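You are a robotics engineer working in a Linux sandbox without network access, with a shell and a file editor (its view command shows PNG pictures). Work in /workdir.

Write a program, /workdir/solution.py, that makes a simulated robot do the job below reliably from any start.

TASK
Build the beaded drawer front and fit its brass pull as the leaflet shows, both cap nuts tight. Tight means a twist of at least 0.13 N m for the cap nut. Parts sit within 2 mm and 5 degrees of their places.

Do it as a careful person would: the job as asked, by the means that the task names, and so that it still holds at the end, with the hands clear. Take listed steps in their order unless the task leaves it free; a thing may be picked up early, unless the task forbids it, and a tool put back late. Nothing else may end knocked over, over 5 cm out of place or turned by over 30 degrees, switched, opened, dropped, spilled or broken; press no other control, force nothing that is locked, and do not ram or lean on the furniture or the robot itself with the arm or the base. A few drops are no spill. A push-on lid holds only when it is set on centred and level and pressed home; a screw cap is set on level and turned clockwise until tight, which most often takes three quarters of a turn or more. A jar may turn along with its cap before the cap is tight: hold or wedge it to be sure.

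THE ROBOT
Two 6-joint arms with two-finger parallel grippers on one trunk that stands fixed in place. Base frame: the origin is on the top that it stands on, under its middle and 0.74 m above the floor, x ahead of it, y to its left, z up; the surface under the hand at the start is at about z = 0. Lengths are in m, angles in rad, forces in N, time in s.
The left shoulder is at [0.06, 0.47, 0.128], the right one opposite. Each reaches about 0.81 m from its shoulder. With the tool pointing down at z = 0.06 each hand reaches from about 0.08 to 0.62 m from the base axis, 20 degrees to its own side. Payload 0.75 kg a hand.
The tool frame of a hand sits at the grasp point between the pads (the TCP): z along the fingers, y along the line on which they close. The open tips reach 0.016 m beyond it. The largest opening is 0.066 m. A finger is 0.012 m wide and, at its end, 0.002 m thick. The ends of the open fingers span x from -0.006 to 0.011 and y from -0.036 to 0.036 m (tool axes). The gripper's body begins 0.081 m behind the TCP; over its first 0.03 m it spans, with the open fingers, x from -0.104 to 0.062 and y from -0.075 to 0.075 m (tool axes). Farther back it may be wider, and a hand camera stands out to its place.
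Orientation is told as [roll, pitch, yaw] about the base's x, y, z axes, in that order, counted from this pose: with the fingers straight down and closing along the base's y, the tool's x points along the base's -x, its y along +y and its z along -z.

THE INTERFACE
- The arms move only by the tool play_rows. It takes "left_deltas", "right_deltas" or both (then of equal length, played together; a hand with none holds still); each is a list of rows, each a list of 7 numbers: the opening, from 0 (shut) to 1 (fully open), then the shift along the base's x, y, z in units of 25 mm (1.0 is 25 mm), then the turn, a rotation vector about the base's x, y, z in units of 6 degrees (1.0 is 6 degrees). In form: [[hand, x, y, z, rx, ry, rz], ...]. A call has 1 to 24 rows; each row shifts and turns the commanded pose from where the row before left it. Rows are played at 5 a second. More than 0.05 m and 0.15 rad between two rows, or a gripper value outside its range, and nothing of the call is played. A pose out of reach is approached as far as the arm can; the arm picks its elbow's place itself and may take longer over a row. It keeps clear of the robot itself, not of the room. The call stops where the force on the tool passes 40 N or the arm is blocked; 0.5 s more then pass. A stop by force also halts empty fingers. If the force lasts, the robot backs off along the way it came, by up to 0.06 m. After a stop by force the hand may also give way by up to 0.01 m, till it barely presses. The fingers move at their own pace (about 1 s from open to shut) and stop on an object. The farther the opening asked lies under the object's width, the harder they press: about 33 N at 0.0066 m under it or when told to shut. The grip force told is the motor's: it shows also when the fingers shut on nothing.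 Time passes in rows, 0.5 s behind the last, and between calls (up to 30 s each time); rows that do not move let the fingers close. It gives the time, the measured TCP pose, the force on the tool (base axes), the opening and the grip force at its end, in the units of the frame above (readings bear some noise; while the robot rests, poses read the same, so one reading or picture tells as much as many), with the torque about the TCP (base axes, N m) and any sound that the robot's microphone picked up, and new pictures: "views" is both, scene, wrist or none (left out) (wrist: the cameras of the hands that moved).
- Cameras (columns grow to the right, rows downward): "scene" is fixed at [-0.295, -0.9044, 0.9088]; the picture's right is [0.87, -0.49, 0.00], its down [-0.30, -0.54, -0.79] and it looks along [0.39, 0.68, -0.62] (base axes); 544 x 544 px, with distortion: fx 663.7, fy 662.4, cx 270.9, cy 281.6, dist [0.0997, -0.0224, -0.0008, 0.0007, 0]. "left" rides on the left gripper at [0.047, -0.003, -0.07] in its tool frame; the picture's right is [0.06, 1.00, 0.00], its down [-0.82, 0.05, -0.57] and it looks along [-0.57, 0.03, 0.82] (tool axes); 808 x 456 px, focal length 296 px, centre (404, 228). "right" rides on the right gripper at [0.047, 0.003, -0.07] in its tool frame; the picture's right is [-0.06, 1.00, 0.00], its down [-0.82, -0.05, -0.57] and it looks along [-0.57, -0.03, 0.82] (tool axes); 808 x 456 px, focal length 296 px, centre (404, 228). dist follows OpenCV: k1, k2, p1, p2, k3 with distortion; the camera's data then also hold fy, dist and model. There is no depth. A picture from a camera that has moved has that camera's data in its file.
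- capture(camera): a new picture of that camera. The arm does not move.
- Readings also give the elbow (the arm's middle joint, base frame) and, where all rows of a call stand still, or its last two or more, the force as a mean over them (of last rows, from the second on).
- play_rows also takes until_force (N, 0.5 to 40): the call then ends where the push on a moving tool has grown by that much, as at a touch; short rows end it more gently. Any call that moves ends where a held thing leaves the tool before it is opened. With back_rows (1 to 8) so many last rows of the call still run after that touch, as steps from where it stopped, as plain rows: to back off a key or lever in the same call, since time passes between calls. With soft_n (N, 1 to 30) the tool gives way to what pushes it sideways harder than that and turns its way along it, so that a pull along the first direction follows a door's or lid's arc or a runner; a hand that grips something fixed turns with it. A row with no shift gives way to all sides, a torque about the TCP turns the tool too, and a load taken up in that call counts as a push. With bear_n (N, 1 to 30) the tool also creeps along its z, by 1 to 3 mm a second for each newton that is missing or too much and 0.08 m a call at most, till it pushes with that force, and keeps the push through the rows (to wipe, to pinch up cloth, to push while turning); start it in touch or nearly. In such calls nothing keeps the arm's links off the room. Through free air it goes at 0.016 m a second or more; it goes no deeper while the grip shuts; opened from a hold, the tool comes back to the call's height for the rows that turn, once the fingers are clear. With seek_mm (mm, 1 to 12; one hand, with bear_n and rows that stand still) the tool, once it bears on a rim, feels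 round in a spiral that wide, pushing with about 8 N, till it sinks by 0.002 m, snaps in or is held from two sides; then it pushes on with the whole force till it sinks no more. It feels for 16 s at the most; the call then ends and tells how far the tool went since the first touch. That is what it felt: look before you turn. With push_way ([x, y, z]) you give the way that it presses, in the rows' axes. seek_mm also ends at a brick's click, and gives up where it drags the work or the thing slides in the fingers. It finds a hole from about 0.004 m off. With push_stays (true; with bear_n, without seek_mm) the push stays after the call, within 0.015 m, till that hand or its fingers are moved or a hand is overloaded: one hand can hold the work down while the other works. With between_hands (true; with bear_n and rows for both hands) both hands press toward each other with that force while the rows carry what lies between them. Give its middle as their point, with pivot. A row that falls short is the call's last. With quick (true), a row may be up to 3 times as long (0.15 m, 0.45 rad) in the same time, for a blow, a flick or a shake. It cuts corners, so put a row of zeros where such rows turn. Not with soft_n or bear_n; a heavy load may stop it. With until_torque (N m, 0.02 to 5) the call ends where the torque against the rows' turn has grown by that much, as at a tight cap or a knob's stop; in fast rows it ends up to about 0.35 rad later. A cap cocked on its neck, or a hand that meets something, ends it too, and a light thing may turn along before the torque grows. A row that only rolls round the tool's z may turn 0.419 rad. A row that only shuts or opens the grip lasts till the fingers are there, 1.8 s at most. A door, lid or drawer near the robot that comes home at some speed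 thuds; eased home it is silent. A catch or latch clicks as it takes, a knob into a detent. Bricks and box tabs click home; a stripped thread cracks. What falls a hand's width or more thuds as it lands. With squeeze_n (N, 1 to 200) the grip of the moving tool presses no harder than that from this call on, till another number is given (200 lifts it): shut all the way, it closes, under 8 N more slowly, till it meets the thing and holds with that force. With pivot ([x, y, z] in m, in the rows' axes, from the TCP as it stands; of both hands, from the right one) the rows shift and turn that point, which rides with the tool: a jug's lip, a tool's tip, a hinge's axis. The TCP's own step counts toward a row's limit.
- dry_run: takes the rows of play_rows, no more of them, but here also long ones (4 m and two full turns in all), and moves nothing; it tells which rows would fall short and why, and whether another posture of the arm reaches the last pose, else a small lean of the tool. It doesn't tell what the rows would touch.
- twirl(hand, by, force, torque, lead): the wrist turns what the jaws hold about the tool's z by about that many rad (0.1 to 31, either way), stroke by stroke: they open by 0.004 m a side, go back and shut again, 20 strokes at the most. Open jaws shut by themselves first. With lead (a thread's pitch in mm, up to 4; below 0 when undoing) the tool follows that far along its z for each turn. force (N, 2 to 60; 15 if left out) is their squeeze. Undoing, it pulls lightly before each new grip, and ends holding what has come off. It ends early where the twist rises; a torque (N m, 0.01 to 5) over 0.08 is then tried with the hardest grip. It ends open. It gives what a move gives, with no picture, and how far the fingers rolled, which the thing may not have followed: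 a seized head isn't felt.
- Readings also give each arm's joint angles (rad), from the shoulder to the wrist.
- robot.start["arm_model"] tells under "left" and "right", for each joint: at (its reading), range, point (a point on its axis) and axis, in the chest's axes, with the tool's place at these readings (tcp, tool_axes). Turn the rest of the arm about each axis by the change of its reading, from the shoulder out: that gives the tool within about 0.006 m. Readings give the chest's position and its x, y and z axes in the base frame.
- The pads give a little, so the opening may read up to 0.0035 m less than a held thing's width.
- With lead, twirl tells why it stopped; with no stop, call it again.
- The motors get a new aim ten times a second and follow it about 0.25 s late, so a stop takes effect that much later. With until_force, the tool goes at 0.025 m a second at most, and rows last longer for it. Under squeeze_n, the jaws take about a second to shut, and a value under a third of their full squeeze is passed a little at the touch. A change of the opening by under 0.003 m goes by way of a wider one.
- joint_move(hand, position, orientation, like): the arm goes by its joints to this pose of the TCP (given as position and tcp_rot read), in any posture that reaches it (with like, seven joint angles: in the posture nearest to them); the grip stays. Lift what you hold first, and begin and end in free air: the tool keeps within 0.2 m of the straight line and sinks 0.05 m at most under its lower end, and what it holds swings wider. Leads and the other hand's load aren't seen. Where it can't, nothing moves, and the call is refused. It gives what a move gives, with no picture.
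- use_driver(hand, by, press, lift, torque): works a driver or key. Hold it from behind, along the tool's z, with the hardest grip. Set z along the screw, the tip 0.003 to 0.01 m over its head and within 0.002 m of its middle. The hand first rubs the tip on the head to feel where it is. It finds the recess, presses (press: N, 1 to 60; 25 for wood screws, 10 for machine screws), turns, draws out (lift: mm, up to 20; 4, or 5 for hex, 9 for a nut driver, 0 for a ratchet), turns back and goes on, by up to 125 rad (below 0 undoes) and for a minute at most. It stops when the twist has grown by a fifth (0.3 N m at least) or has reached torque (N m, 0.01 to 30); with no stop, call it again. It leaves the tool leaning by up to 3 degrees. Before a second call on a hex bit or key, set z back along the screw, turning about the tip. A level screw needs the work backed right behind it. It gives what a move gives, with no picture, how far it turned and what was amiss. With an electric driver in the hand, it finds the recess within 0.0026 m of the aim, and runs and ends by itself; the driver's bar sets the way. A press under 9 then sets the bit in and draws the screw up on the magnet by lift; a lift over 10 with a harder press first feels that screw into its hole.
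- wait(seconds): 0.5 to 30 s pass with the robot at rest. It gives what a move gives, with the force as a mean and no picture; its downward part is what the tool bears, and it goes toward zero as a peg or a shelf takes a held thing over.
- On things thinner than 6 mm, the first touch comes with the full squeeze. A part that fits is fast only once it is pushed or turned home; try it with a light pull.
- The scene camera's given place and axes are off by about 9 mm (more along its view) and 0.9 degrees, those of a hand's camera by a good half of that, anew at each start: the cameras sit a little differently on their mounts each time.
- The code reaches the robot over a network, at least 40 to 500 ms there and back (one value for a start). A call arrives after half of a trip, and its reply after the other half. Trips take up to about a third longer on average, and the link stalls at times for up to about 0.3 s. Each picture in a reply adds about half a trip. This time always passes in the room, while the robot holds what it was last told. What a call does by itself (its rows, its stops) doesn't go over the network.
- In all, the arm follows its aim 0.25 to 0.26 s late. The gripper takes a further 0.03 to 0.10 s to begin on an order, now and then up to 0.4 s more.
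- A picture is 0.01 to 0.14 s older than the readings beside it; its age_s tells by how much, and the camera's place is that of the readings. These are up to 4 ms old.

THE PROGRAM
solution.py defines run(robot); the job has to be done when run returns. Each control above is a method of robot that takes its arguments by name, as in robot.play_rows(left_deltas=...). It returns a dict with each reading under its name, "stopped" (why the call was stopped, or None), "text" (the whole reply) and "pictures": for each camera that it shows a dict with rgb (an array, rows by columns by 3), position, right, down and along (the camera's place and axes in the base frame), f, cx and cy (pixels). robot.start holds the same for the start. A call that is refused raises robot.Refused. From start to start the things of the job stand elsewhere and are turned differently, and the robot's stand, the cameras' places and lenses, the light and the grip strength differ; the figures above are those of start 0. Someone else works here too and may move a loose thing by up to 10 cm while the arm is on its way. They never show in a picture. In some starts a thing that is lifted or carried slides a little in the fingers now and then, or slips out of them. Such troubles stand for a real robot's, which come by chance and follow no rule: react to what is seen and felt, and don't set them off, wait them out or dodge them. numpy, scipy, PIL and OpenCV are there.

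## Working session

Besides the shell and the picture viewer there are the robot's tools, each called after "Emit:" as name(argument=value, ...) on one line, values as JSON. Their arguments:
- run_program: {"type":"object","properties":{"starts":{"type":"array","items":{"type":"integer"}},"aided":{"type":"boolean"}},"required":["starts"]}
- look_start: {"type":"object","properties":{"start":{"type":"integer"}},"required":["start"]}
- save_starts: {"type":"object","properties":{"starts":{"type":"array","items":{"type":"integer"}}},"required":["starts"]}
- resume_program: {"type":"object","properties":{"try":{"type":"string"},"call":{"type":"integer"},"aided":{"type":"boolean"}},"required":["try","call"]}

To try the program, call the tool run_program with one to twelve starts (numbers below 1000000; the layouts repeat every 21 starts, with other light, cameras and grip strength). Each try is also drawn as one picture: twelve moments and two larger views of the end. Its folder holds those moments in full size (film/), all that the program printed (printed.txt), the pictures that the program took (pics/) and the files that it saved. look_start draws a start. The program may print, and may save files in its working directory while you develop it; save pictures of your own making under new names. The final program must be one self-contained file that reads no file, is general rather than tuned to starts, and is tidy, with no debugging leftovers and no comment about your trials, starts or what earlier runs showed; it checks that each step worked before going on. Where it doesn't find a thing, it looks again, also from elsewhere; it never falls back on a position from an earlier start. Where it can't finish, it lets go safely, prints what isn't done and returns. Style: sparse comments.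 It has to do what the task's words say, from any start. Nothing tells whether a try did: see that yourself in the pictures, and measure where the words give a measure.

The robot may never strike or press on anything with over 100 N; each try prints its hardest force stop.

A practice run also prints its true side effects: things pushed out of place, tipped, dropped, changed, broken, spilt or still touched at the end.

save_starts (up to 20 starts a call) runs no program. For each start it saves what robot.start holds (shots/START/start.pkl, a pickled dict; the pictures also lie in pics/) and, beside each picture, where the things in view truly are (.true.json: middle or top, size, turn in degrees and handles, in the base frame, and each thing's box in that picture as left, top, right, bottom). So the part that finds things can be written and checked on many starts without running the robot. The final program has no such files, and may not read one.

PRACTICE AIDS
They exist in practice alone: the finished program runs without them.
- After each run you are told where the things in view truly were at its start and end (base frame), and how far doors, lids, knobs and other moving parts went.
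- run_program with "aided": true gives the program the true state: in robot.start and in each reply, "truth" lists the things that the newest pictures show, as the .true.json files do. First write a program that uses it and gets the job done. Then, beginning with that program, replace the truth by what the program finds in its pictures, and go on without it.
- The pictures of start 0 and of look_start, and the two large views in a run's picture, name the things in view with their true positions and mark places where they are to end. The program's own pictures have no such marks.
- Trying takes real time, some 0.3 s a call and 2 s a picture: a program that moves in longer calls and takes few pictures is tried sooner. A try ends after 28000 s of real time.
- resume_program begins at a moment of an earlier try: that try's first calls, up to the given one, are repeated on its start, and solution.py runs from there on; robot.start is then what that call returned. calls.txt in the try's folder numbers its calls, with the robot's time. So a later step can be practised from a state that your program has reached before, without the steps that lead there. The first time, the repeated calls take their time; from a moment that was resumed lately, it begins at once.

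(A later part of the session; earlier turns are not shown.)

```bash
cd /workdir; cat src/e_arm.py src/f_plan.py
```

```text
# ---------------------------------------------------------------- moving the arms

OPENING = 0.066


class Trouble(Exception):
    """A step did not go as planned."""


class Arm(Linkage):
    """Commands an arm joint by joint, ahead of each joint by its droop and its friction."""

    DROOP = np.array([0, 0.032, 0.038, 0, 0.03, 0])
    FRICTION = np.array([5.5, 11, 8, 0, 0, 5]) * MM
    FINE = [1, 3, 4]

    def __init__(self, belief, side, robot):
        super().__init__(belief, side, robot.start)
        self.robot, self.grip, self.aim = robot, 1.0, self.q
        self.bias = np.zeros(6)

    def lead(self, q, way):
        return q + self.DROOP * self.levers(q) + self.bias + way * self.FRICTION

    def learn(self, way, gain):
        behind = self.aim - self.lead(self.q, way)
        self.bias += np.where(self.FRICTION > 0, gain * (abs(way) > 0.9), 0.3) * np.clip(behind, -8 * MM, 8 * MM)

    def call(self, name, **arguments):
        try:
            self.reply = getattr(self.robot, name)(**arguments)
        except self.robot.Refused as refusal:
            raise Trouble(str(refusal)) from None
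        self.take(self.reply)
        return self.reply

    def jump(self, T):
        """Goes by the joints through free air; afterwards the commanded pose is known exactly."""
        self.aim = self.lead(self.joints_for(T), 0)
        T = self.chain(self.aim)[0]
        angles = Rotation.from_matrix((T @ DOWN)[:3, :3]).as_euler('xyz')
        self.call('joint_move', hand=self.side, position=T[:3, 3].tolist(), orientation=angles.tolist())

    def play(self, aims, picture=False, **options):
        poses = [self.chain(q)[0] for q in (self.aim, *aims)]
        rows = []
        for A, B in zip(poses, poses[1:]):
            move, swing = (B - A)[:3, 3], rotvec(B @ inv(A))
            count = 1 + int(max(norm(move) / 0.048, norm(swing) / 0.145))
            rows += [[self.grip, *(move / 0.025 / count), *(swing / np.radians(6) / count)]] * count
        for first in range(0, len(rows), 24):
            views = 'wrist' if picture and first + 24 >= len(rows) else 'none'
            batch = {self.side + '_deltas': np.array(rows[first:first + 24]).tolist()}
            self.call('play_rows', views=views, **batch, **options)
            if self.reply['stopped']:
                self.aim = self.lead(self.q, 0)
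                raise Trouble(self.reply['stopped'])
        self.aim = aims[-1]

    def route(self, goals, pace):
        """Joint angles along straight lines of the tool, eased at each goal."""
        path = [self.q]
        for goal in goals:
            q0, q1 = path[-1], self.joints_for(goal)
            a, b = self.chain(q0)[0][:3, 3], self.chain(q1)[0][:3, 3]
            turning = max(abs(q1 - q0)[[0, 5]].sum(), abs(q1 - q0)[3:].max())
            count = int(np.ceil(1.3 * max(norm(b - a) / pace, turning / 0.09, 1)))
            shares = np.arange(1, count + 1) / count
            shares -= 0.3 * np.sin(2 * np.pi * shares) / (2 * np.pi)
            line = [pose(self.chain(q0 + f * (q1 - q0))[0][:3, :3], a + f * (b - a)) for f in shares]
            path += list(np.clip(self.solve(np.array(line)), self.LOW, self.HIGH))

    def glide(self, *goals, pace=0.025, picture=False, free=True):
        path = self.route(goals, pace)
        ways = np.clip(np.diff(path, axis=0) / (0.2 * MM), -1, 1)
        aims = [self.lead(q, way) for q, way in zip(path[1:], ways)]
        self.play(aims + aims[-1:] * picture, picture)
        if free:
            self.learn(ways[-1] * (abs(path[-1] - path[-3]) > 2 * MM), 0.3 if pace > 0.01 else 0.5)

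    def settle(self, goal, within=2.5, rounds=4):
        """Closes in on a pose till no joint with friction is more than so many mrad off."""
        for _ in range(rounds):
            change = self.joints_for(goal) - self.q
            off = (abs(change) > within * MM * np.array([1, 1.5, 1.5, 1, 1, 1])) & (self.FRICTION > 0)
            if not off.any():
                return
            change *= off | (self.FRICTION == 0)
            count = 2 + int(abs(change).max() / 0.02)
            self.play([self.lead(self.q + change * (k + 1) / count, np.sign(change)) for k in range(count)])
            self.learn(np.sign(change), 0.6)

    def creep(self, point, goals, picture=False, **options):
        """Takes a point that rides on the tool through nearby goals, by shoulder and wrist alone."""
        twists = self.chain(self.q)[1][:, self.FINE]
        changes = np.zeros((len(goals), 6))
        changes[:, self.FINE] = np.linalg.solve(twists[:3] + np.cross(twists[3:].T, point).T, (goals - point).T).T
        self.play([self.lead(self.q + c, np.clip(c / MM, -1, 1)) for c in changes], picture, **options)

    def roll(self, angle, pace=0.4, **options):
        """Turns the last joint alone to this angle; tells whether something stopped it."""
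        change = angle - self.aim[5]
        count = 1 + int(abs(change) / pace)
        axis = self.chain(self.aim)[0][:3, 2]
        rows = [[self.grip, 0, 0, 0, *(axis * change / count / np.radians(6)).tolist()]] * count
        stopped = self.call('play_rows', views='none', **{self.side + '_deltas': rows}, **options)['stopped']
        self.aim = self.lead(self.q, 0) if stopped else np.r_[self.aim[:5], angle]
        return stopped

    @property
    def twist(self):
        return self.reply[self.side + '_ft_torque'][2]

    def set_grip(self, width, picture=False):
        self.grip = float(np.clip(width / OPENING, 0, 1))
        self.play([self.lead(self.q, 0)] * 2, picture)

    def facing(self, azimuth, radius, height, tilt=0, roll=0):
        """A tool pose round the shoulder, its angles in degrees and mirrored for the right arm."""
        side = np.sign(self.shoulder[1])
        return (flat(*self.shoulder[:2], height, side * np.radians(azimuth)) @ shift(x=radius)
                @ turn(1, -np.radians(tilt)) @ DOWN @ turn(2, side * np.radians(roll)))

    def within_reach(self, T):
        """The pose, drawn toward the shoulder as far as it has to be."""
        inward = (self.shoulder - T[:3, 3] + self.links[2] * T[:3, 2])[:2]
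        tries = np.array([shift(*d * inward / norm(inward)) @ T for d in np.arange(0, 0.2, 0.002)])
        return tries[np.argmax(self.solve(tries)[:, 2] - self.slack(self.q)[2] > self.LOW[2] + 0.04)]


# ---------------------------------------------------------------- choosing grasps and ways

FINGERTIPS = shift(2.6 * MM, 0, 16 * MM)
CARRY = 0.09
# how far under the top the fingertips grip, and the gap that they leave at each side on the way there
GRIPS = {'short frame piece': (9.5, 7), 'long frame piece': (9.5, 7), 'long bead': (9.5, 7), 'short bead': (9.5, 7),
         'foot': (12, 8), 'pull bar': (6.5, 8), 'cap nut': (9.5, 8)}


def symmetries(kind):
    count = {'foot': 4, 'cap nut': 12}.get(kind, 2)
    return turn(2, np.arange(count) * 2 * np.pi / count)


def opening_for(kind):
    return SHAPES[kind].size[1] + 2 * GRIPS[kind][1] * MM


def grasps(kind):
    """Tool poses in a part's frame, and what each costs."""
    length, _, height = SHAPES[kind].size
    centre = shift(z=FINGERTIPS[2, 3]) if kind == 'cap nut' else FINGERTIPS
    options = [(x * length, np.radians(tilt)) for x in ((0, -0.15, 0.15) if length > 0.05 else (0,))
               for tilt in (0, -10, 10, -20, 20, -30, 30)]
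    poses = [shift(x, 0, height - GRIPS[kind][0] * MM + 3 * MM * abs(np.sin(tilt)))
             @ turn(1, tilt) @ DOWN @ inv(centre) for x, tilt in options]
    return np.array(poses), np.array([80 * abs(x) + 4 * tilt ** 2 for x, tilt in options])


def hand_points(opening):
    """Points on the hand, and the room that each should have under it."""
    wedge = finger_shape(opening).solids[0].points
    tips = np.vstack([wedge[:4] + f * (wedge[4:] - wedge[:4]) for f in (0, 0.05, 0.12, 0.25, 0.5, 1)])
    body = np.array(list(itertools.product((-104, -50, 10, 62), (-75, -25, 25, 75), (-81,)))) * MM
    points = np.vstack([tips, tips * (1, -1, 1), body])
    return points, 0.15 * (FINGERTIPS[2, 3] - points[:, 2])


class Terrain:
    """Heights over the table of all that is not held."""

    def __init__(self, world, without=None):
        self.tops = np.zeros(CELLS[::-1], np.float32)
        solids = [apply(thing.pose, solid.points) for thing in world.things
                  if thing is not without for solid in thing.shape.solids]
        for points in sorted(solids, key=lambda p: p[:, 2].max()):
            cv2.fillConvexPoly(self.tops, footprint(points), points[:, 2].max())
        self.tops = np.maximum(self.tops, world.heights)

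    def under(self, points):
        i, j = np.moveaxis(np.rint((points[..., :2] - CORNER) / CELL).astype(int), -1, 0)
        return self.tops[np.clip(j, 0, CELLS[1] - 1), np.clip(i, 0, CELLS[0] - 1)]

    def intrusion(self, points, room):
        return np.maximum(0, (self.under(points) + room - points[..., 2]).max(-1))

    def effort(self, arm, tools, opening, rise=0.022):
        """Cost of working at each of these tool poses; infinite out of reach."""
        leeway = np.minimum(arm.leeway(tools), arm.leeway(shift(z=rise) @ tools))
        cost, ok = np.full(leeway.shape, np.inf), leeway > 0
        points, room = hand_points(opening)
        depth = self.intrusion(apply(tools[ok], points), room)
        cost[ok] = 6 * np.exp(-leeway[ok] / 0.13) + 2 * np.sqrt(depth / MM)
        return cost

    def spots(self, world, kind):
        """Level places between the arms where a part can be set down, and what each costs."""
        front, (length, width, _) = world.front.pose, SHAPES[kind].size
        grid = np.array([front @ shift(x, y) for x in np.arange(-0.4, 0.4, 0.01) for y in np.arange(-0.4, 0.4, 0.01)])
        grid = grid[(abs(grid[:, 1, 3]) < 0.2) & (abs(grid[:, 0, 3] - 0.3) < 0.2)]
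        spots = (grid[:, None] @ turn(2, np.radians(np.arange(0, 180, 15)))).reshape(-1, 4, 4)
        along = np.linspace(-0.5, 0.5, 3 + int(length / 0.008)) * (length + 0.016)
        across = np.linspace(-0.5, 0.5, 3 + int(width / 0.008)) * (width + 0.016)
        heights = self.under(apply(spots, np.array(list(itertools.product(along, across, (0,))))))
        spots[:, 2, 3] = heights.max(1)
        level = (heights > spots[:, 2:3, 3] - 2 * MM).mean(1)
        known = (spots[:, 2, 3] < 2 * MM) | (abs(spots[:, 2, 3] - 0.026) < 2 * MM)
        keep = np.flatnonzero((level > 0.85) & known)
        cost = 10 * (1 - level) + 2 * (spots[:, 2, 3] < 0.02)
        keep = np.random.default_rng(0).permutation(keep)
        keep = keep[np.argsort(cost[keep].round(1), kind='stable')[:2500 // len(symmetries(kind)) * 2]]
        return spots[keep], cost[keep]

    def way(self, arm, goal, load):
        """Poses to pass on the way to a goal so that the hand and its load stay clear."""
        points, room = hand_points(OPENING)
        if load:
            outline = np.linspace(load.shape.corners[:4], load.shape.corners[4:], 9).reshape(-1, 3)
            points, room = np.vstack([points, apply(load.local, outline)]), np.r_[room, np.zeros(len(outline))]
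        middle = arm.true_pose((arm.q + arm.joints_for(goal)) / 2)
        inward = (arm.shoulder - middle[:3, 3])[:2]
        options = [(0, [goal])] + [(0.02 * (pull + rise), [shift(*pull * inward / norm(inward), rise) @ middle, goal])
                                   for pull, rise in ((0.07, 0.03), (0.14, 0.03), (0.1, 0.09))]

        def cost(option):
            tools = np.array([arm.true_pose(q) for q in arm.route(option[1], 0.04)])
            return option[0] + self.intrusion(apply(tools, points), room + 0.012).max()
        return min(options, key=cost)[1]


class Planner:
    """Finds the cheapest way to bring a part to its place, directly or by way of a spot on which it rests."""

    RELAY = 4

    def __init__(self, world, arms, part, target):
        self.world, self.arms, self.part, self.target = world, arms, part, target
        self.terrain = Terrain(world, part)
        self.grasps, self.costs = grasps(part.kind)
        self.turns = symmetries(part.kind)

    def efforts(self, arm, poses, grasps):
        """Costs by pose, symmetry and grasp."""
        tools = (poses[:, None] @ self.turns)[:, :, None] @ grasps
        return self.terrain.effort(arm, tools, opening_for(self.part.kind))

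    def finish(self, arm, grasps):
        tools = (shift(z=0.008) @ self.target @ self.turns)[:, None] @ grasps
        cost = self.terrain.effort(arm, tools, self.part.shape.size[1], 0.04 if self.part.kind == 'foot' else 0.014)
        if self.part.kind == 'cap nut':
            # a nut is turned about the tool's axis, and its first stroke has to be a long one
            cost[:, grasps[:, 2, 2] > -0.995] = np.inf
            cost += 2 * np.maximum(0, arm.solve(tools)[..., 5] + 1.5)
        return cost

    def onward(self):
        """Spots, and the cost of finishing from each."""
        spots, cost = self.terrain.spots(self.world, self.part.kind)
        best = np.full(len(spots), np.inf)
        for arm in self.arms:
            rest = self.finish(arm, self.grasps).min(0) + self.costs
            ok = np.isfinite(rest)
            if ok.any():
                best = np.minimum(best, (self.efforts(arm, spots, self.grasps[ok]).min(1) + rest[ok]).min(1))
        ok = np.isfinite(best)
        return spots[ok], (best + cost + self.RELAY)[ok]

    def pick(self):
        """The cheapest first step: its cost, the arm, the part's symmetry and the grasp."""
        starts = np.array([self.efforts(arm, self.part.pose[None], self.grasps)[0] + self.costs for arm in self.arms])
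        rests = np.array([self.finish(arm, self.grasps).min(0) for arm in self.arms])
        if (starts + rests[:, None]).min() > self.RELAY + 2:
            spots, onward = self.onward()
            for k, arm in enumerate(self.arms):
                ok = np.isfinite(starts[k]).any(0)
                if ok.any() and len(spots):
                    relay = (self.efforts(arm, spots, self.grasps[ok]).min(1) + onward[:, None]).min(0)
                    rests[k, ok] = np.minimum(rests[k, ok], relay)
        total = starts + rests[:, None]
        k, s, g = np.unravel_index(total.argmin(), total.shape)
        return total.min(), self.arms[k], self.turns[s], self.grasps[g]

    def put(self, arm):
        """Where the held part goes next: the pose, and whether that is its place."""
        grasp = inv(self.part.local)[None]
        direct = self.finish(arm, grasp)[:, 0]
        if direct.min() > self.RELAY + 2:
            spots, onward = self.onward()
            total = self.efforts(arm, spots, grasp)[..., 0] + onward[:, None]
            if len(spots) and total.min() < direct.min():
                k, s = np.unravel_index(total.argmin(), total.shape)
                return spots[k] @ self.turns[s], False
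            if np.isinf(direct.min()):
                raise Trouble('no place within reach')
        return self.target @ self.turns[direct.argmin()], True
```

```bash
cd /workdir; cat src/g_job.py
```

```text
# ---------------------------------------------------------------- the job

# the leaflet's steps: part, its places on the drawer front (x, y in mm), its height there,
# its turn in degrees, and the height at which it first meets its dowels, groove or stud
STEPS = [('short frame piece', [(-130, 0), (130, 0)], 12, 90, 26),
         ('long frame piece', [(0, -70), (0, 70)], 12, 0, 26),
         ('long bead', [(0, -45), (0, 45)], 12, 0, 26),
         ('short bead', [(-105, 0), (105, 0)], 12, 90, 26),
         ('foot', [(-48, 0), (48, 0)], 26, 0, 62),
         ('pull bar', [(0, 0)], 46, 0, 62),
         ('cap nut', [(-48, 0), (48, 0)], 54, 0, 62)]
SURVEY = np.array([(-15, 0.2, 0.27, 0, 0), (-72, 0.2, 0.27, 0, 0), (-78, 0.34, 0.28, 0, 0), (-72, 0.47, 0.27, 12, 0),
                   (-55, 0.5, 0.22, 10, 75), (-55, 0.5, 0.22, 10, -75), (-48, 0.47, 0.27, 12, 0),
                   (-45, 0.34, 0.28, 0, 0), (-20, 0.47, 0.27, 12, 0), (-10, 0.34, 0.28, 0, 0)])
PARKED = (0, 0.22, 0.26)
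STROKE = 2.7
TIGHT = 0.13


def spiral(radius, count=12):
    angles = np.arange(count) * 2 * np.pi / 5.3
    return radius * np.sqrt(np.linspace(0.25, 1, count))[:, None] * np.c_[np.cos(angles), np.sin(angles), 0 * angles]


def FINGERTIPS_INV(part):
    return inv(part.local) @ FINGERTIPS


class Job:
    def __init__(self, robot):
        self.world = World()
        self.arms = [Arm(self.world.belief, side, robot) for side in ('left', 'right')]
        self.steps = [(kind, [flat(x * MM, y * MM, z * MM, np.radians(yaw)) for x, y in places], rim * MM)
                      for kind, places, z, yaw, rim in STEPS]
        self.active, self.slot, self.surveys = None, 0, 0
        self.last_seen, self.faults = {}, []
        for arm in self.arms:
            arm.reply = robot.start
            self.world.open_view(arm)

    def load(self, arm):
        return next((thing for thing in self.world.things if thing.parent is arm), None)

    def use(self, arm):
        if self.active not in (None, arm):
            self.travel(self.active, self.active.facing(*PARKED), picture=False)
        self.active = arm

    def raised(self, arm, tool):
        """The tool pose at carrying height."""
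        load = self.load(arm)
        lowest = (tool @ FINGERTIPS)[2, 3]
        if load:
            lowest = min(lowest, apply(tool @ load.local, load.shape.corners)[:, 2].min())
        return arm.within_reach(shift(z=max(0, CARRY - lowest)) @ tool)

    def travel(self, arm, goal, picture=True):
        start = self.raised(arm, arm.pose)
        if start[2, 3] > arm.pose[2, 3] + 0.01:
            arm.glide(start, pace=0.02)
        load = self.load(arm)
        arm.glide(*Terrain(self.world, load).way(arm, goal, load), picture=picture)

    def look(self, arm, tool):
        arm.grip = 0
        self.travel(arm, tool)
        return self.world.open_view(arm)

    def look_around(self, point, arm=None):
        arm = arm or min(self.arms, key=lambda arm: norm(arm.shoulder - point) - 0.1 * (arm is self.active))
        self.use(arm)
        x, y = (point - arm.shoulder)[:2]
        azimuth, radius = np.degrees(np.arctan2(y, x)) * np.sign(arm.shoulder[1]), np.hypot(x, y)
        for aside, back, roll in ((0, 0.1, 0), (6, 0.02, 60), (-6, 0.02, -60)):
            reach = max(0.2, radius - back)
            yield self.look(arm, arm.facing(azimuth + aside, min(reach, 0.5), 0.22, 200 * max(0, reach - 0.5), roll))

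    def survey(self):
        world, views = self.world, []
        swerve = np.array([4, 0.02, -0.02, 0, 25]) * np.sin(2 * self.surveys)
        self.surveys += 1
        for arm in self.arms:
            self.use(arm)
            own = [self.look(arm, arm.within_reach(arm.facing(*outlook + swerve))) for outlook in SURVEY]
            if not world.calibrate(own) and world.front:
                own += self.look_around(world.front.pose[:3, 3], arm)
                world.calibrate(own)
            views += own
        if not world.front:
            raise Trouble('the drawer front is not found')
        world.discover(views)

    def find_front(self):
        """Looks for the drawer front afresh, for it may have been moved."""
        world = self.world
        for view in self.look_around(world.front.pose[:3, 3], self.active):
            score, T = world.sighting(view)
            if score:
                world.front.loosen(50, 50, 0, 0, 0, 300)
                if world.register(view, T):
                    return note('  front', world.front.pose[:3, 3] * 1e3)
        raise Trouble('the drawer front is not found')

    def lose(self, part):
        self.last_seen[part.kind] = part.pose[:3, 3]
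        self.world.remove(part)

    def search(self, kind):
        world = self.world
        if kind in self.last_seen:
            views = []
            for view in self.look_around(self.last_seen.pop(kind)):
                world.follow(view, world.front)
                views.append(view)
            world.discover(views)
        if not world.loose(kind):
            for thing in world.loose(RIVALS.get(kind)):
                world.remove(thing)
            self.survey()
        for t in world.loose(kind): note('  found', t.kind, t.pose[:3, 3] * 1e3, '%.2f' % t.strength)

    def recover(self):
        """Lifts the hand clear after a mishap, and checks that it still holds its load."""
        arm = self.active
        part = self.load(arm)
        arm.play([arm.lead(arm.q, 0)] * 2)
        if part and arm.width < part.shape.size[1] - 4 * MM:
            self.lose(part)
        if not self.load(arm):
            arm.set_grip(max(arm.width + 0.005, arm.grip * OPENING))
        arm.glide(arm.within_reach(shift(z=0.02) @ arm.pose), pace=0.008)
        arm.glide(self.raised(arm, arm.pose))
        arm.jump(arm.pose)

    # ------------------------------------------------------------ taking and letting go

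    def pick(self, arm, part, grasp):
        world = self.world
        self.use(arm)
        arm.grip = 1
        self.travel(arm, self.raised(arm, part.pose @ grasp))
        part.loosen(2, 2, 1, 3, 3, 20)
        for height in (GRIPS[part.kind][0] * MM + 0.012, 0):
            view = world.open_view(arm)
            world.follow(view, world.front)
            if not world.follow(view, part, 3).good:
                self.lose(part)
                raise Trouble('the %s is not where it was' % part.kind)
            arm.grip = opening_for(part.kind) / OPENING
            arm.glide(arm.within_reach(shift(z=height) @ part.pose @ grasp), pace=0.012 if height else 0.006,
                      picture=bool(height))
        arm.settle(part.pose @ grasp, 2)
        arm.set_grip(0)
        if not -4 * MM < arm.width - part.shape.size[1] < 1.5 * MM:
            arm.set_grip(max(opening_for(part.kind), arm.width + 0.006))
            self.lose(part)
            raise Trouble('the grip missed the %s' % part.kind)
        part.loosen(1, 3, 0.7, 30, 15, 40)
        part.attach(arm)
        T, H = world.belief.relative(part, arm)
        world.belief.observe(H[1::2], offset(inv(T) @ inv(grasp))[1::2], np.array([0.3, 20, 10]) * MM)
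        self.grasped = FINGERTIPS_INV(part)
        note('  grasp', offset(inv(grasp @ FINGERTIPS) @ self.grasped) * 1e3)
        arm.glide(arm.within_reach(shift(z=0.022) @ arm.pose), pace=0.008)

    def release(self, arm, part, parent, gap):
        arm.set_grip(part.shape.size[1] + 2 * gap)
        part.attach(parent)
        part.loosen(3 if part.kind == 'long bead' else 1, 1, 3, 30, 30, 20)
        arm.glide(arm.within_reach(shift(z=0.024) @ arm.pose), pace=0.008)
        arm.grip = 1
        arm.glide(self.raised(arm, arm.pose), pace=0.015, picture=True)
        return self.behold(arm, part)

    def behold(self, arm, part):
        view = self.world.open_view(arm)
        self.world.follow(view, self.world.front)
        return self.world.follow(view, part, 3).good

    def seated(self, arm, part, place, seen):
        """Whether a part that was let go lies at its place; in doubt it is looked at from both sides."""
        above = arm.pose
        for side in (1, -1, 0):
            miss = inv(place) @ part.local
            if part.kind == 'cap nut':
                miss = miss @ turn(2, -yaw_of(miss))
            _, aside, high = abs(apply(miss, part.shape.corners) - part.shape.corners).max(0)
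            note('  placed', seen, offset(miss) * 1e3, '%.1f %.1f' % (aside * 1e3, high * 1e3))
            if seen and aside < 3 * MM and high < 3.5 * MM and abs(yaw_of(miss)) < np.radians(3.5):
                return True
            if side:
                way = self.world.front.pose[:3, :3] @ place[:3, 1]
                way *= side * np.sign(way @ (arm.shoulder - above[:3, 3]))
                part.loosen(1, 0.3, 3, 10, 30, 10)
                arm.glide(arm.within_reach(shift(*0.055 * way) @ above), picture=True)
                seen = self.behold(arm, part)
        return False

    # ------------------------------------------------------------ setting down

    def slacken(self, arm, part, slide, swing):
        """Allows for a slide between the fingertips and a swing about them, in mm and mrad."""
        A = adjoint(inv(part.local) @ FINGERTIPS)
        self.world.belief.loosen(part.index, A @ spread(slide, 0.05, slide, 3, swing, 2) @ A.T)

    def look_down(self, arm, part, slide):
        """Measures the held part and the drawer front in one picture."""
        world = self.world
        self.slacken(arm, part, slide, 10 * slide)
        view = world.open_view(arm)
        held, front = world.follow(view, part, 3), world.follow(view, world.front, 3)
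        if not held.good:
            held = world.follow(view, part, 6)
        if slide > 1 or not (held.good and front.good): note('  look', '%.2f %.2f' % (held.support, front.support), offset(inv(self.grasped) @ FINGERTIPS_INV(part)) * 1e3)
        return held.good, front.good

    def lay_down(self, arm, part, spot):
        def tool(height):
            return shift(z=height) @ spot @ inv(part.local)
        self.travel(arm, self.raised(arm, tool(0)))
        self.look_down(arm, part, 2)
        arm.glide(arm.within_reach(tool(0.02)), pace=0.015, picture=True)
        self.look_down(arm, part, 0.5)
        arm.glide(tool(0.004), pace=0.005)
        arm.settle(tool(0.004), 4)
        here = part.pose[:3, 3]
        arm.creep(here, np.linspace(here, np.r_[here[:2], spot[2, 3] - 0.004], 5))
        if not self.release(arm, part, None, 0.006):
            self.lose(part)

    def insert(self, arm, part, place, rim):
        world = self.world

        def goal(height):
            return world.front.pose @ shift(z=height - place[2, 3]) @ place

        def tool(height):
            return goal(height) @ inv(part.local)

        def height():
            return (inv(world.front.pose) @ part.pose)[2, 3]

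        def seat():
            """How low the part can go; on a bead the fingertips may meet the frame first."""
            tips = apply(inv(world.front.pose) @ arm.pose, hand_points(0)[0][:4])[:, 2].min()
            return max(place[2, 3], height() - tips + 0.027) if 'bead' in part.kind else place[2, 3]

        def threaded():
            """Gives a nut its first turn, which has to draw it down the stud."""
            if height() > rim - 0.5 * MM:
                arm.creep(part.pose[:3, 3], goal(rim - 0.005)[:3, 3] + spiral(2 * MM))
            start = arm.q[5]
            arm.roll(STROKE)
            arm.play([arm.aim], True)
            self.look_down(arm, part, 0.3)
            note('  turned', offset(inv(goal(rim)) @ part.pose)[:3] * 1e3)
            if height() < rim - 1.2 * MM:
                return True
            arm.glide(arm.within_reach(shift(z=0.012) @ arm.pose), pace=0.004)
            arm.roll(start)
            return False

        def touch_down():
            for above in (0.011, 0.004):
                arm.glide(arm.within_reach(tool(rim + above)), pace=0.008, picture=True)
                self.look_down(arm, part, 0.3)
            arm.settle(tool(rim + 0.003), 2)
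            note('  hover', offset(inv(goal(rim + 0.003)) @ part.pose) * 1e3, 'sd', np.sqrt(np.diag((lambda H: H @ world.belief.P @ H.T)(world.belief.relative(part, world.front)[1]))) * 1e3)
            arm.creep(part.pose[:3, 3], np.array([goal(rim + z * MM)[:3, 3] for z in (3, 2, 0.5, -1, -2.5, -4)]))
            note('  first', offset(inv(goal(rim)) @ part.pose) * 1e3)

        def sink():
            """Pushes on while the part yields, and feels round where it does not."""
            last, radii = rim, [2, 3, 4]
            while height() > seat() + 1.5 * MM:
                now = height()
                if now < last - 1.8 * MM:
                    arm.glide(tool(max(seat() - 0.004, now - 0.022)), pace=0.005, free=False)
                elif radii and not (part.kind == 'long bead' and now < rim - 0.004 and len(radii) < 3):
                    arm.creep(part.pose[:3, 3], goal(now - 0.004)[:3, 3] + spiral(radii.pop(0) * MM))
                else:
                    return False
                last = now
                note('  push ', offset(inv(goal(seat())) @ part.pose) * 1e3, len(radii))
            return True

        self.travel(arm, self.raised(arm, tool(rim + 0.02)))
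        held, front = self.look_down(arm, part, 3)
        if not front:
            self.find_front()
        if not (held and front):
            raise Trouble('the %s and its place are not both in sight' % part.kind)
        for _ in range(4):
            touch_down()
            if threaded() if part.kind == 'cap nut' else sink():
                return
            if part.kind == 'long bead' and height() < rim - 0.004:
                self.measure_askew(arm, part, (place[2, 3], rim))
            self.slacken(arm, part, 0.3, 20)
            arm.glide(arm.within_reach(shift(z=rim + 0.012 - height()) @ arm.pose), pace=0.006)
        raise Trouble('the %s does not go in' % part.kind)

    def measure_askew(self, arm, part, levels):
        """A bead with one end in the groove and one on the frame shows how far along it is held."""
        belief = self.world.belief
        part.loosen(6, 0, 0, 0, 0, 0)
        self.slacken(arm, part, 0.5, 60)
        self.world.front.loosen(1, 1, 0, 0, 0, 5)
        arm.play([arm.aim], True)
        self.look_down(arm, part, 0.1)
        T, H = belief.relative(part, self.world.front)
        ends = np.array([-0.5, 0.5]) * part.shape.size[0] * np.sign(T[2, 0])
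        note('  askew', T[:3, 3] * 1e3, '%.0f' % (T[2, 0] * 1e3))
        belief.observe(H[2] - ends[:, None] * H[4], levels - T[2, 3] - ends * T[2, 0], [0.4 * MM] * 2)
        T, H = belief.relative(part, self.world.front)
        note('  askew', T[:3, 3] * 1e3, '%.0f' % (T[2, 0] * 1e3))

    def regrip(self, arm, nut, place):
        """Lets go of a nut, winds the wrist back and grips again just over the bar."""
        arm.grip = (nut.shape.size[1] + 0.011) / OPENING
        arm.play([arm.aim])
        arm.roll(-STROKE)
        goal = self.world.front.pose @ shift(*place[:3, 3]) @ shift(z=FINGERTIPS[2, 3] + 0.0045) @ DOWN
        arm.settle(goal @ turn(2, yaw_of(inv(goal) @ arm.pose)), 4, 2)
        arm.grip = 0
        arm.play([arm.aim])
        if abs(arm.width - nut.shape.size[1]) > 4 * MM:
            raise Trouble('the grip missed the cap nut')

    def tighten(self, arm, nut, place):
        """Runs a nut down stroke by stroke, then twists it slowly and measures the twist."""
        free, stopped, best = [arm.twist], False, 0
        for stroke in range(14):
            self.regrip(arm, nut, place)
            if stopped:
                twists = []
                while len(twists) < 10 and best < 1.5 * TIGHT:
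                    arm.roll(arm.aim[5] + 0.045, 0.02)
                    twists.append(arm.twist - np.median(free))
                    best = max(best, min(twists[-2:])) if len(twists) > 1 else best
                note('  twist', stroke, np.array(twists) * 100, 'free', np.array(free) * 100, 'w %.1f' % (arm.width * 1e3))
                if best > 1.2 * TIGHT:
                    break
                if best > 0.5 * TIGHT:
                    continue
            stopped = arm.roll(STROKE, until_torque=0.08)
            if not stopped:
                free.append(arm.twist)
        arm.grip = (nut.shape.size[1] + 0.011) / OPENING
        arm.play([arm.aim])
        return best

    # ------------------------------------------------------------ the steps

    def choose(self, kind, places):
        """The part and the place to go on with, and how to take the part."""
        parts = self.world.loose(kind)
        if not parts:
            raise Trouble('no %s is found' % kind)
        plans = {(i, j): Planner(self.world, self.arms, part, self.world.front.pose @ place).pick()
                 for i, part in enumerate(parts) for j, place in enumerate(places)}

        def total(pair):
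            rest = [plan[0] for (i, j), plan in plans.items() if i != pair[0] and j != pair[1]]
            return min(plans[pair][0], 100) + 0.9 * min(*rest, 100, 100)
        i, j = min(plans, key=total)
        return parts[i], j, plans[i, j]

    def fetch(self, kind, places):
        if kind in self.last_seen or not self.world.loose(kind):
            self.search(kind)
        part, self.slot, (cost, arm, symmetry, grasp) = self.choose(kind, places)
        note(arm.robot.n, 'pick', kind, arm.side, 'cost %.1f' % cost, part.pose[:3, 3] * 1e3, 'tilt %.0f' % np.degrees(np.arcsin(grasp[0, 2])), 'x %.0f' % ((grasp @ FINGERTIPS)[0, 3] * 1e3))
        if np.isinf(cost):
            self.lose(part)
            raise Trouble('the %s is out of reach' % kind)
        part.relabel(symmetry)
        self.pick(arm, part, grasp)

    def advance(self, kind, places, rim):
        """Takes a part one move nearer to one of these places."""
        world = self.world
        if not self.load(self.active):
            self.fetch(kind, places)
        arm, part = self.active, self.load(self.active)
        goal, final = Planner(world, self.arms, part, world.front.pose @ places[self.slot]).put(arm)
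        note(arm.robot.n, '  put', final, goal[:3, 3] * 1e3, 'w %.1f' % (arm.width * 1e3))
        if not final:
            return self.lay_down(arm, part, goal)
        place = inv(world.front.pose) @ goal
        self.insert(arm, part, place, rim)
        if kind == 'cap nut':
            return self.fasten(arm, part, places.pop(self.slot))
        if not self.seated(arm, part, place, self.release(arm, part, world.front, 0.0025 if rim < 0.03 else 0.005)):
            part.attach(None)
            raise Trouble('the %s does not sit right' % kind)
        miss = offset(inv(place) @ part.local)
        world.merge(part, place @ flat(*np.clip(miss[:2], -0.6 * MM, 0.6 * MM), 0, miss[5] * (kind == 'foot')))
        places.pop(self.slot)

    def fasten(self, arm, nut, place):
        nut.attach(self.world.front)
        twist = self.tighten(arm, nut, place)
        nut.local = place
        seen = self.release(arm, nut, self.world.front, 0.0055)
        arm.jump(arm.pose)
        if not self.seated(arm, nut, place, seen) or twist < TIGHT:
            self.faults.append('a cap nut is not tight')
        self.world.merge(nut, place)

    def work(self):
        troubles = 0
        while self.steps and troubles < 6:
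            kind, places, rim = self.steps[0]
            count = len(places)
            checkpoint(self)
            try:
                if not self.world.front:
                    self.survey()
                self.advance(kind, places, rim)
            except Trouble as trouble:
                note(self.active.robot.n, 'TROUBLE', trouble)
                troubles += 1
                self.recover()
            if len(places) < count:
                troubles = 0
            if not places:
                self.steps.pop(0)

    def begin(self):
        for arm in self.arms:
            arm.jump(arm.facing(*PARKED))
        self.survey()

    def finish(self):
        """Sets down what is still held and takes the hand clear."""
        arm = self.active
        self.travel(arm, arm.facing(*PARKED), picture=False)
        for kind, places, _ in self.steps:
            self.faults.append('%d %s not fitted' % (len(places), kind))
        print('Not done: %s.' % '; '.join(self.faults) if self.faults else 'Done.')
```

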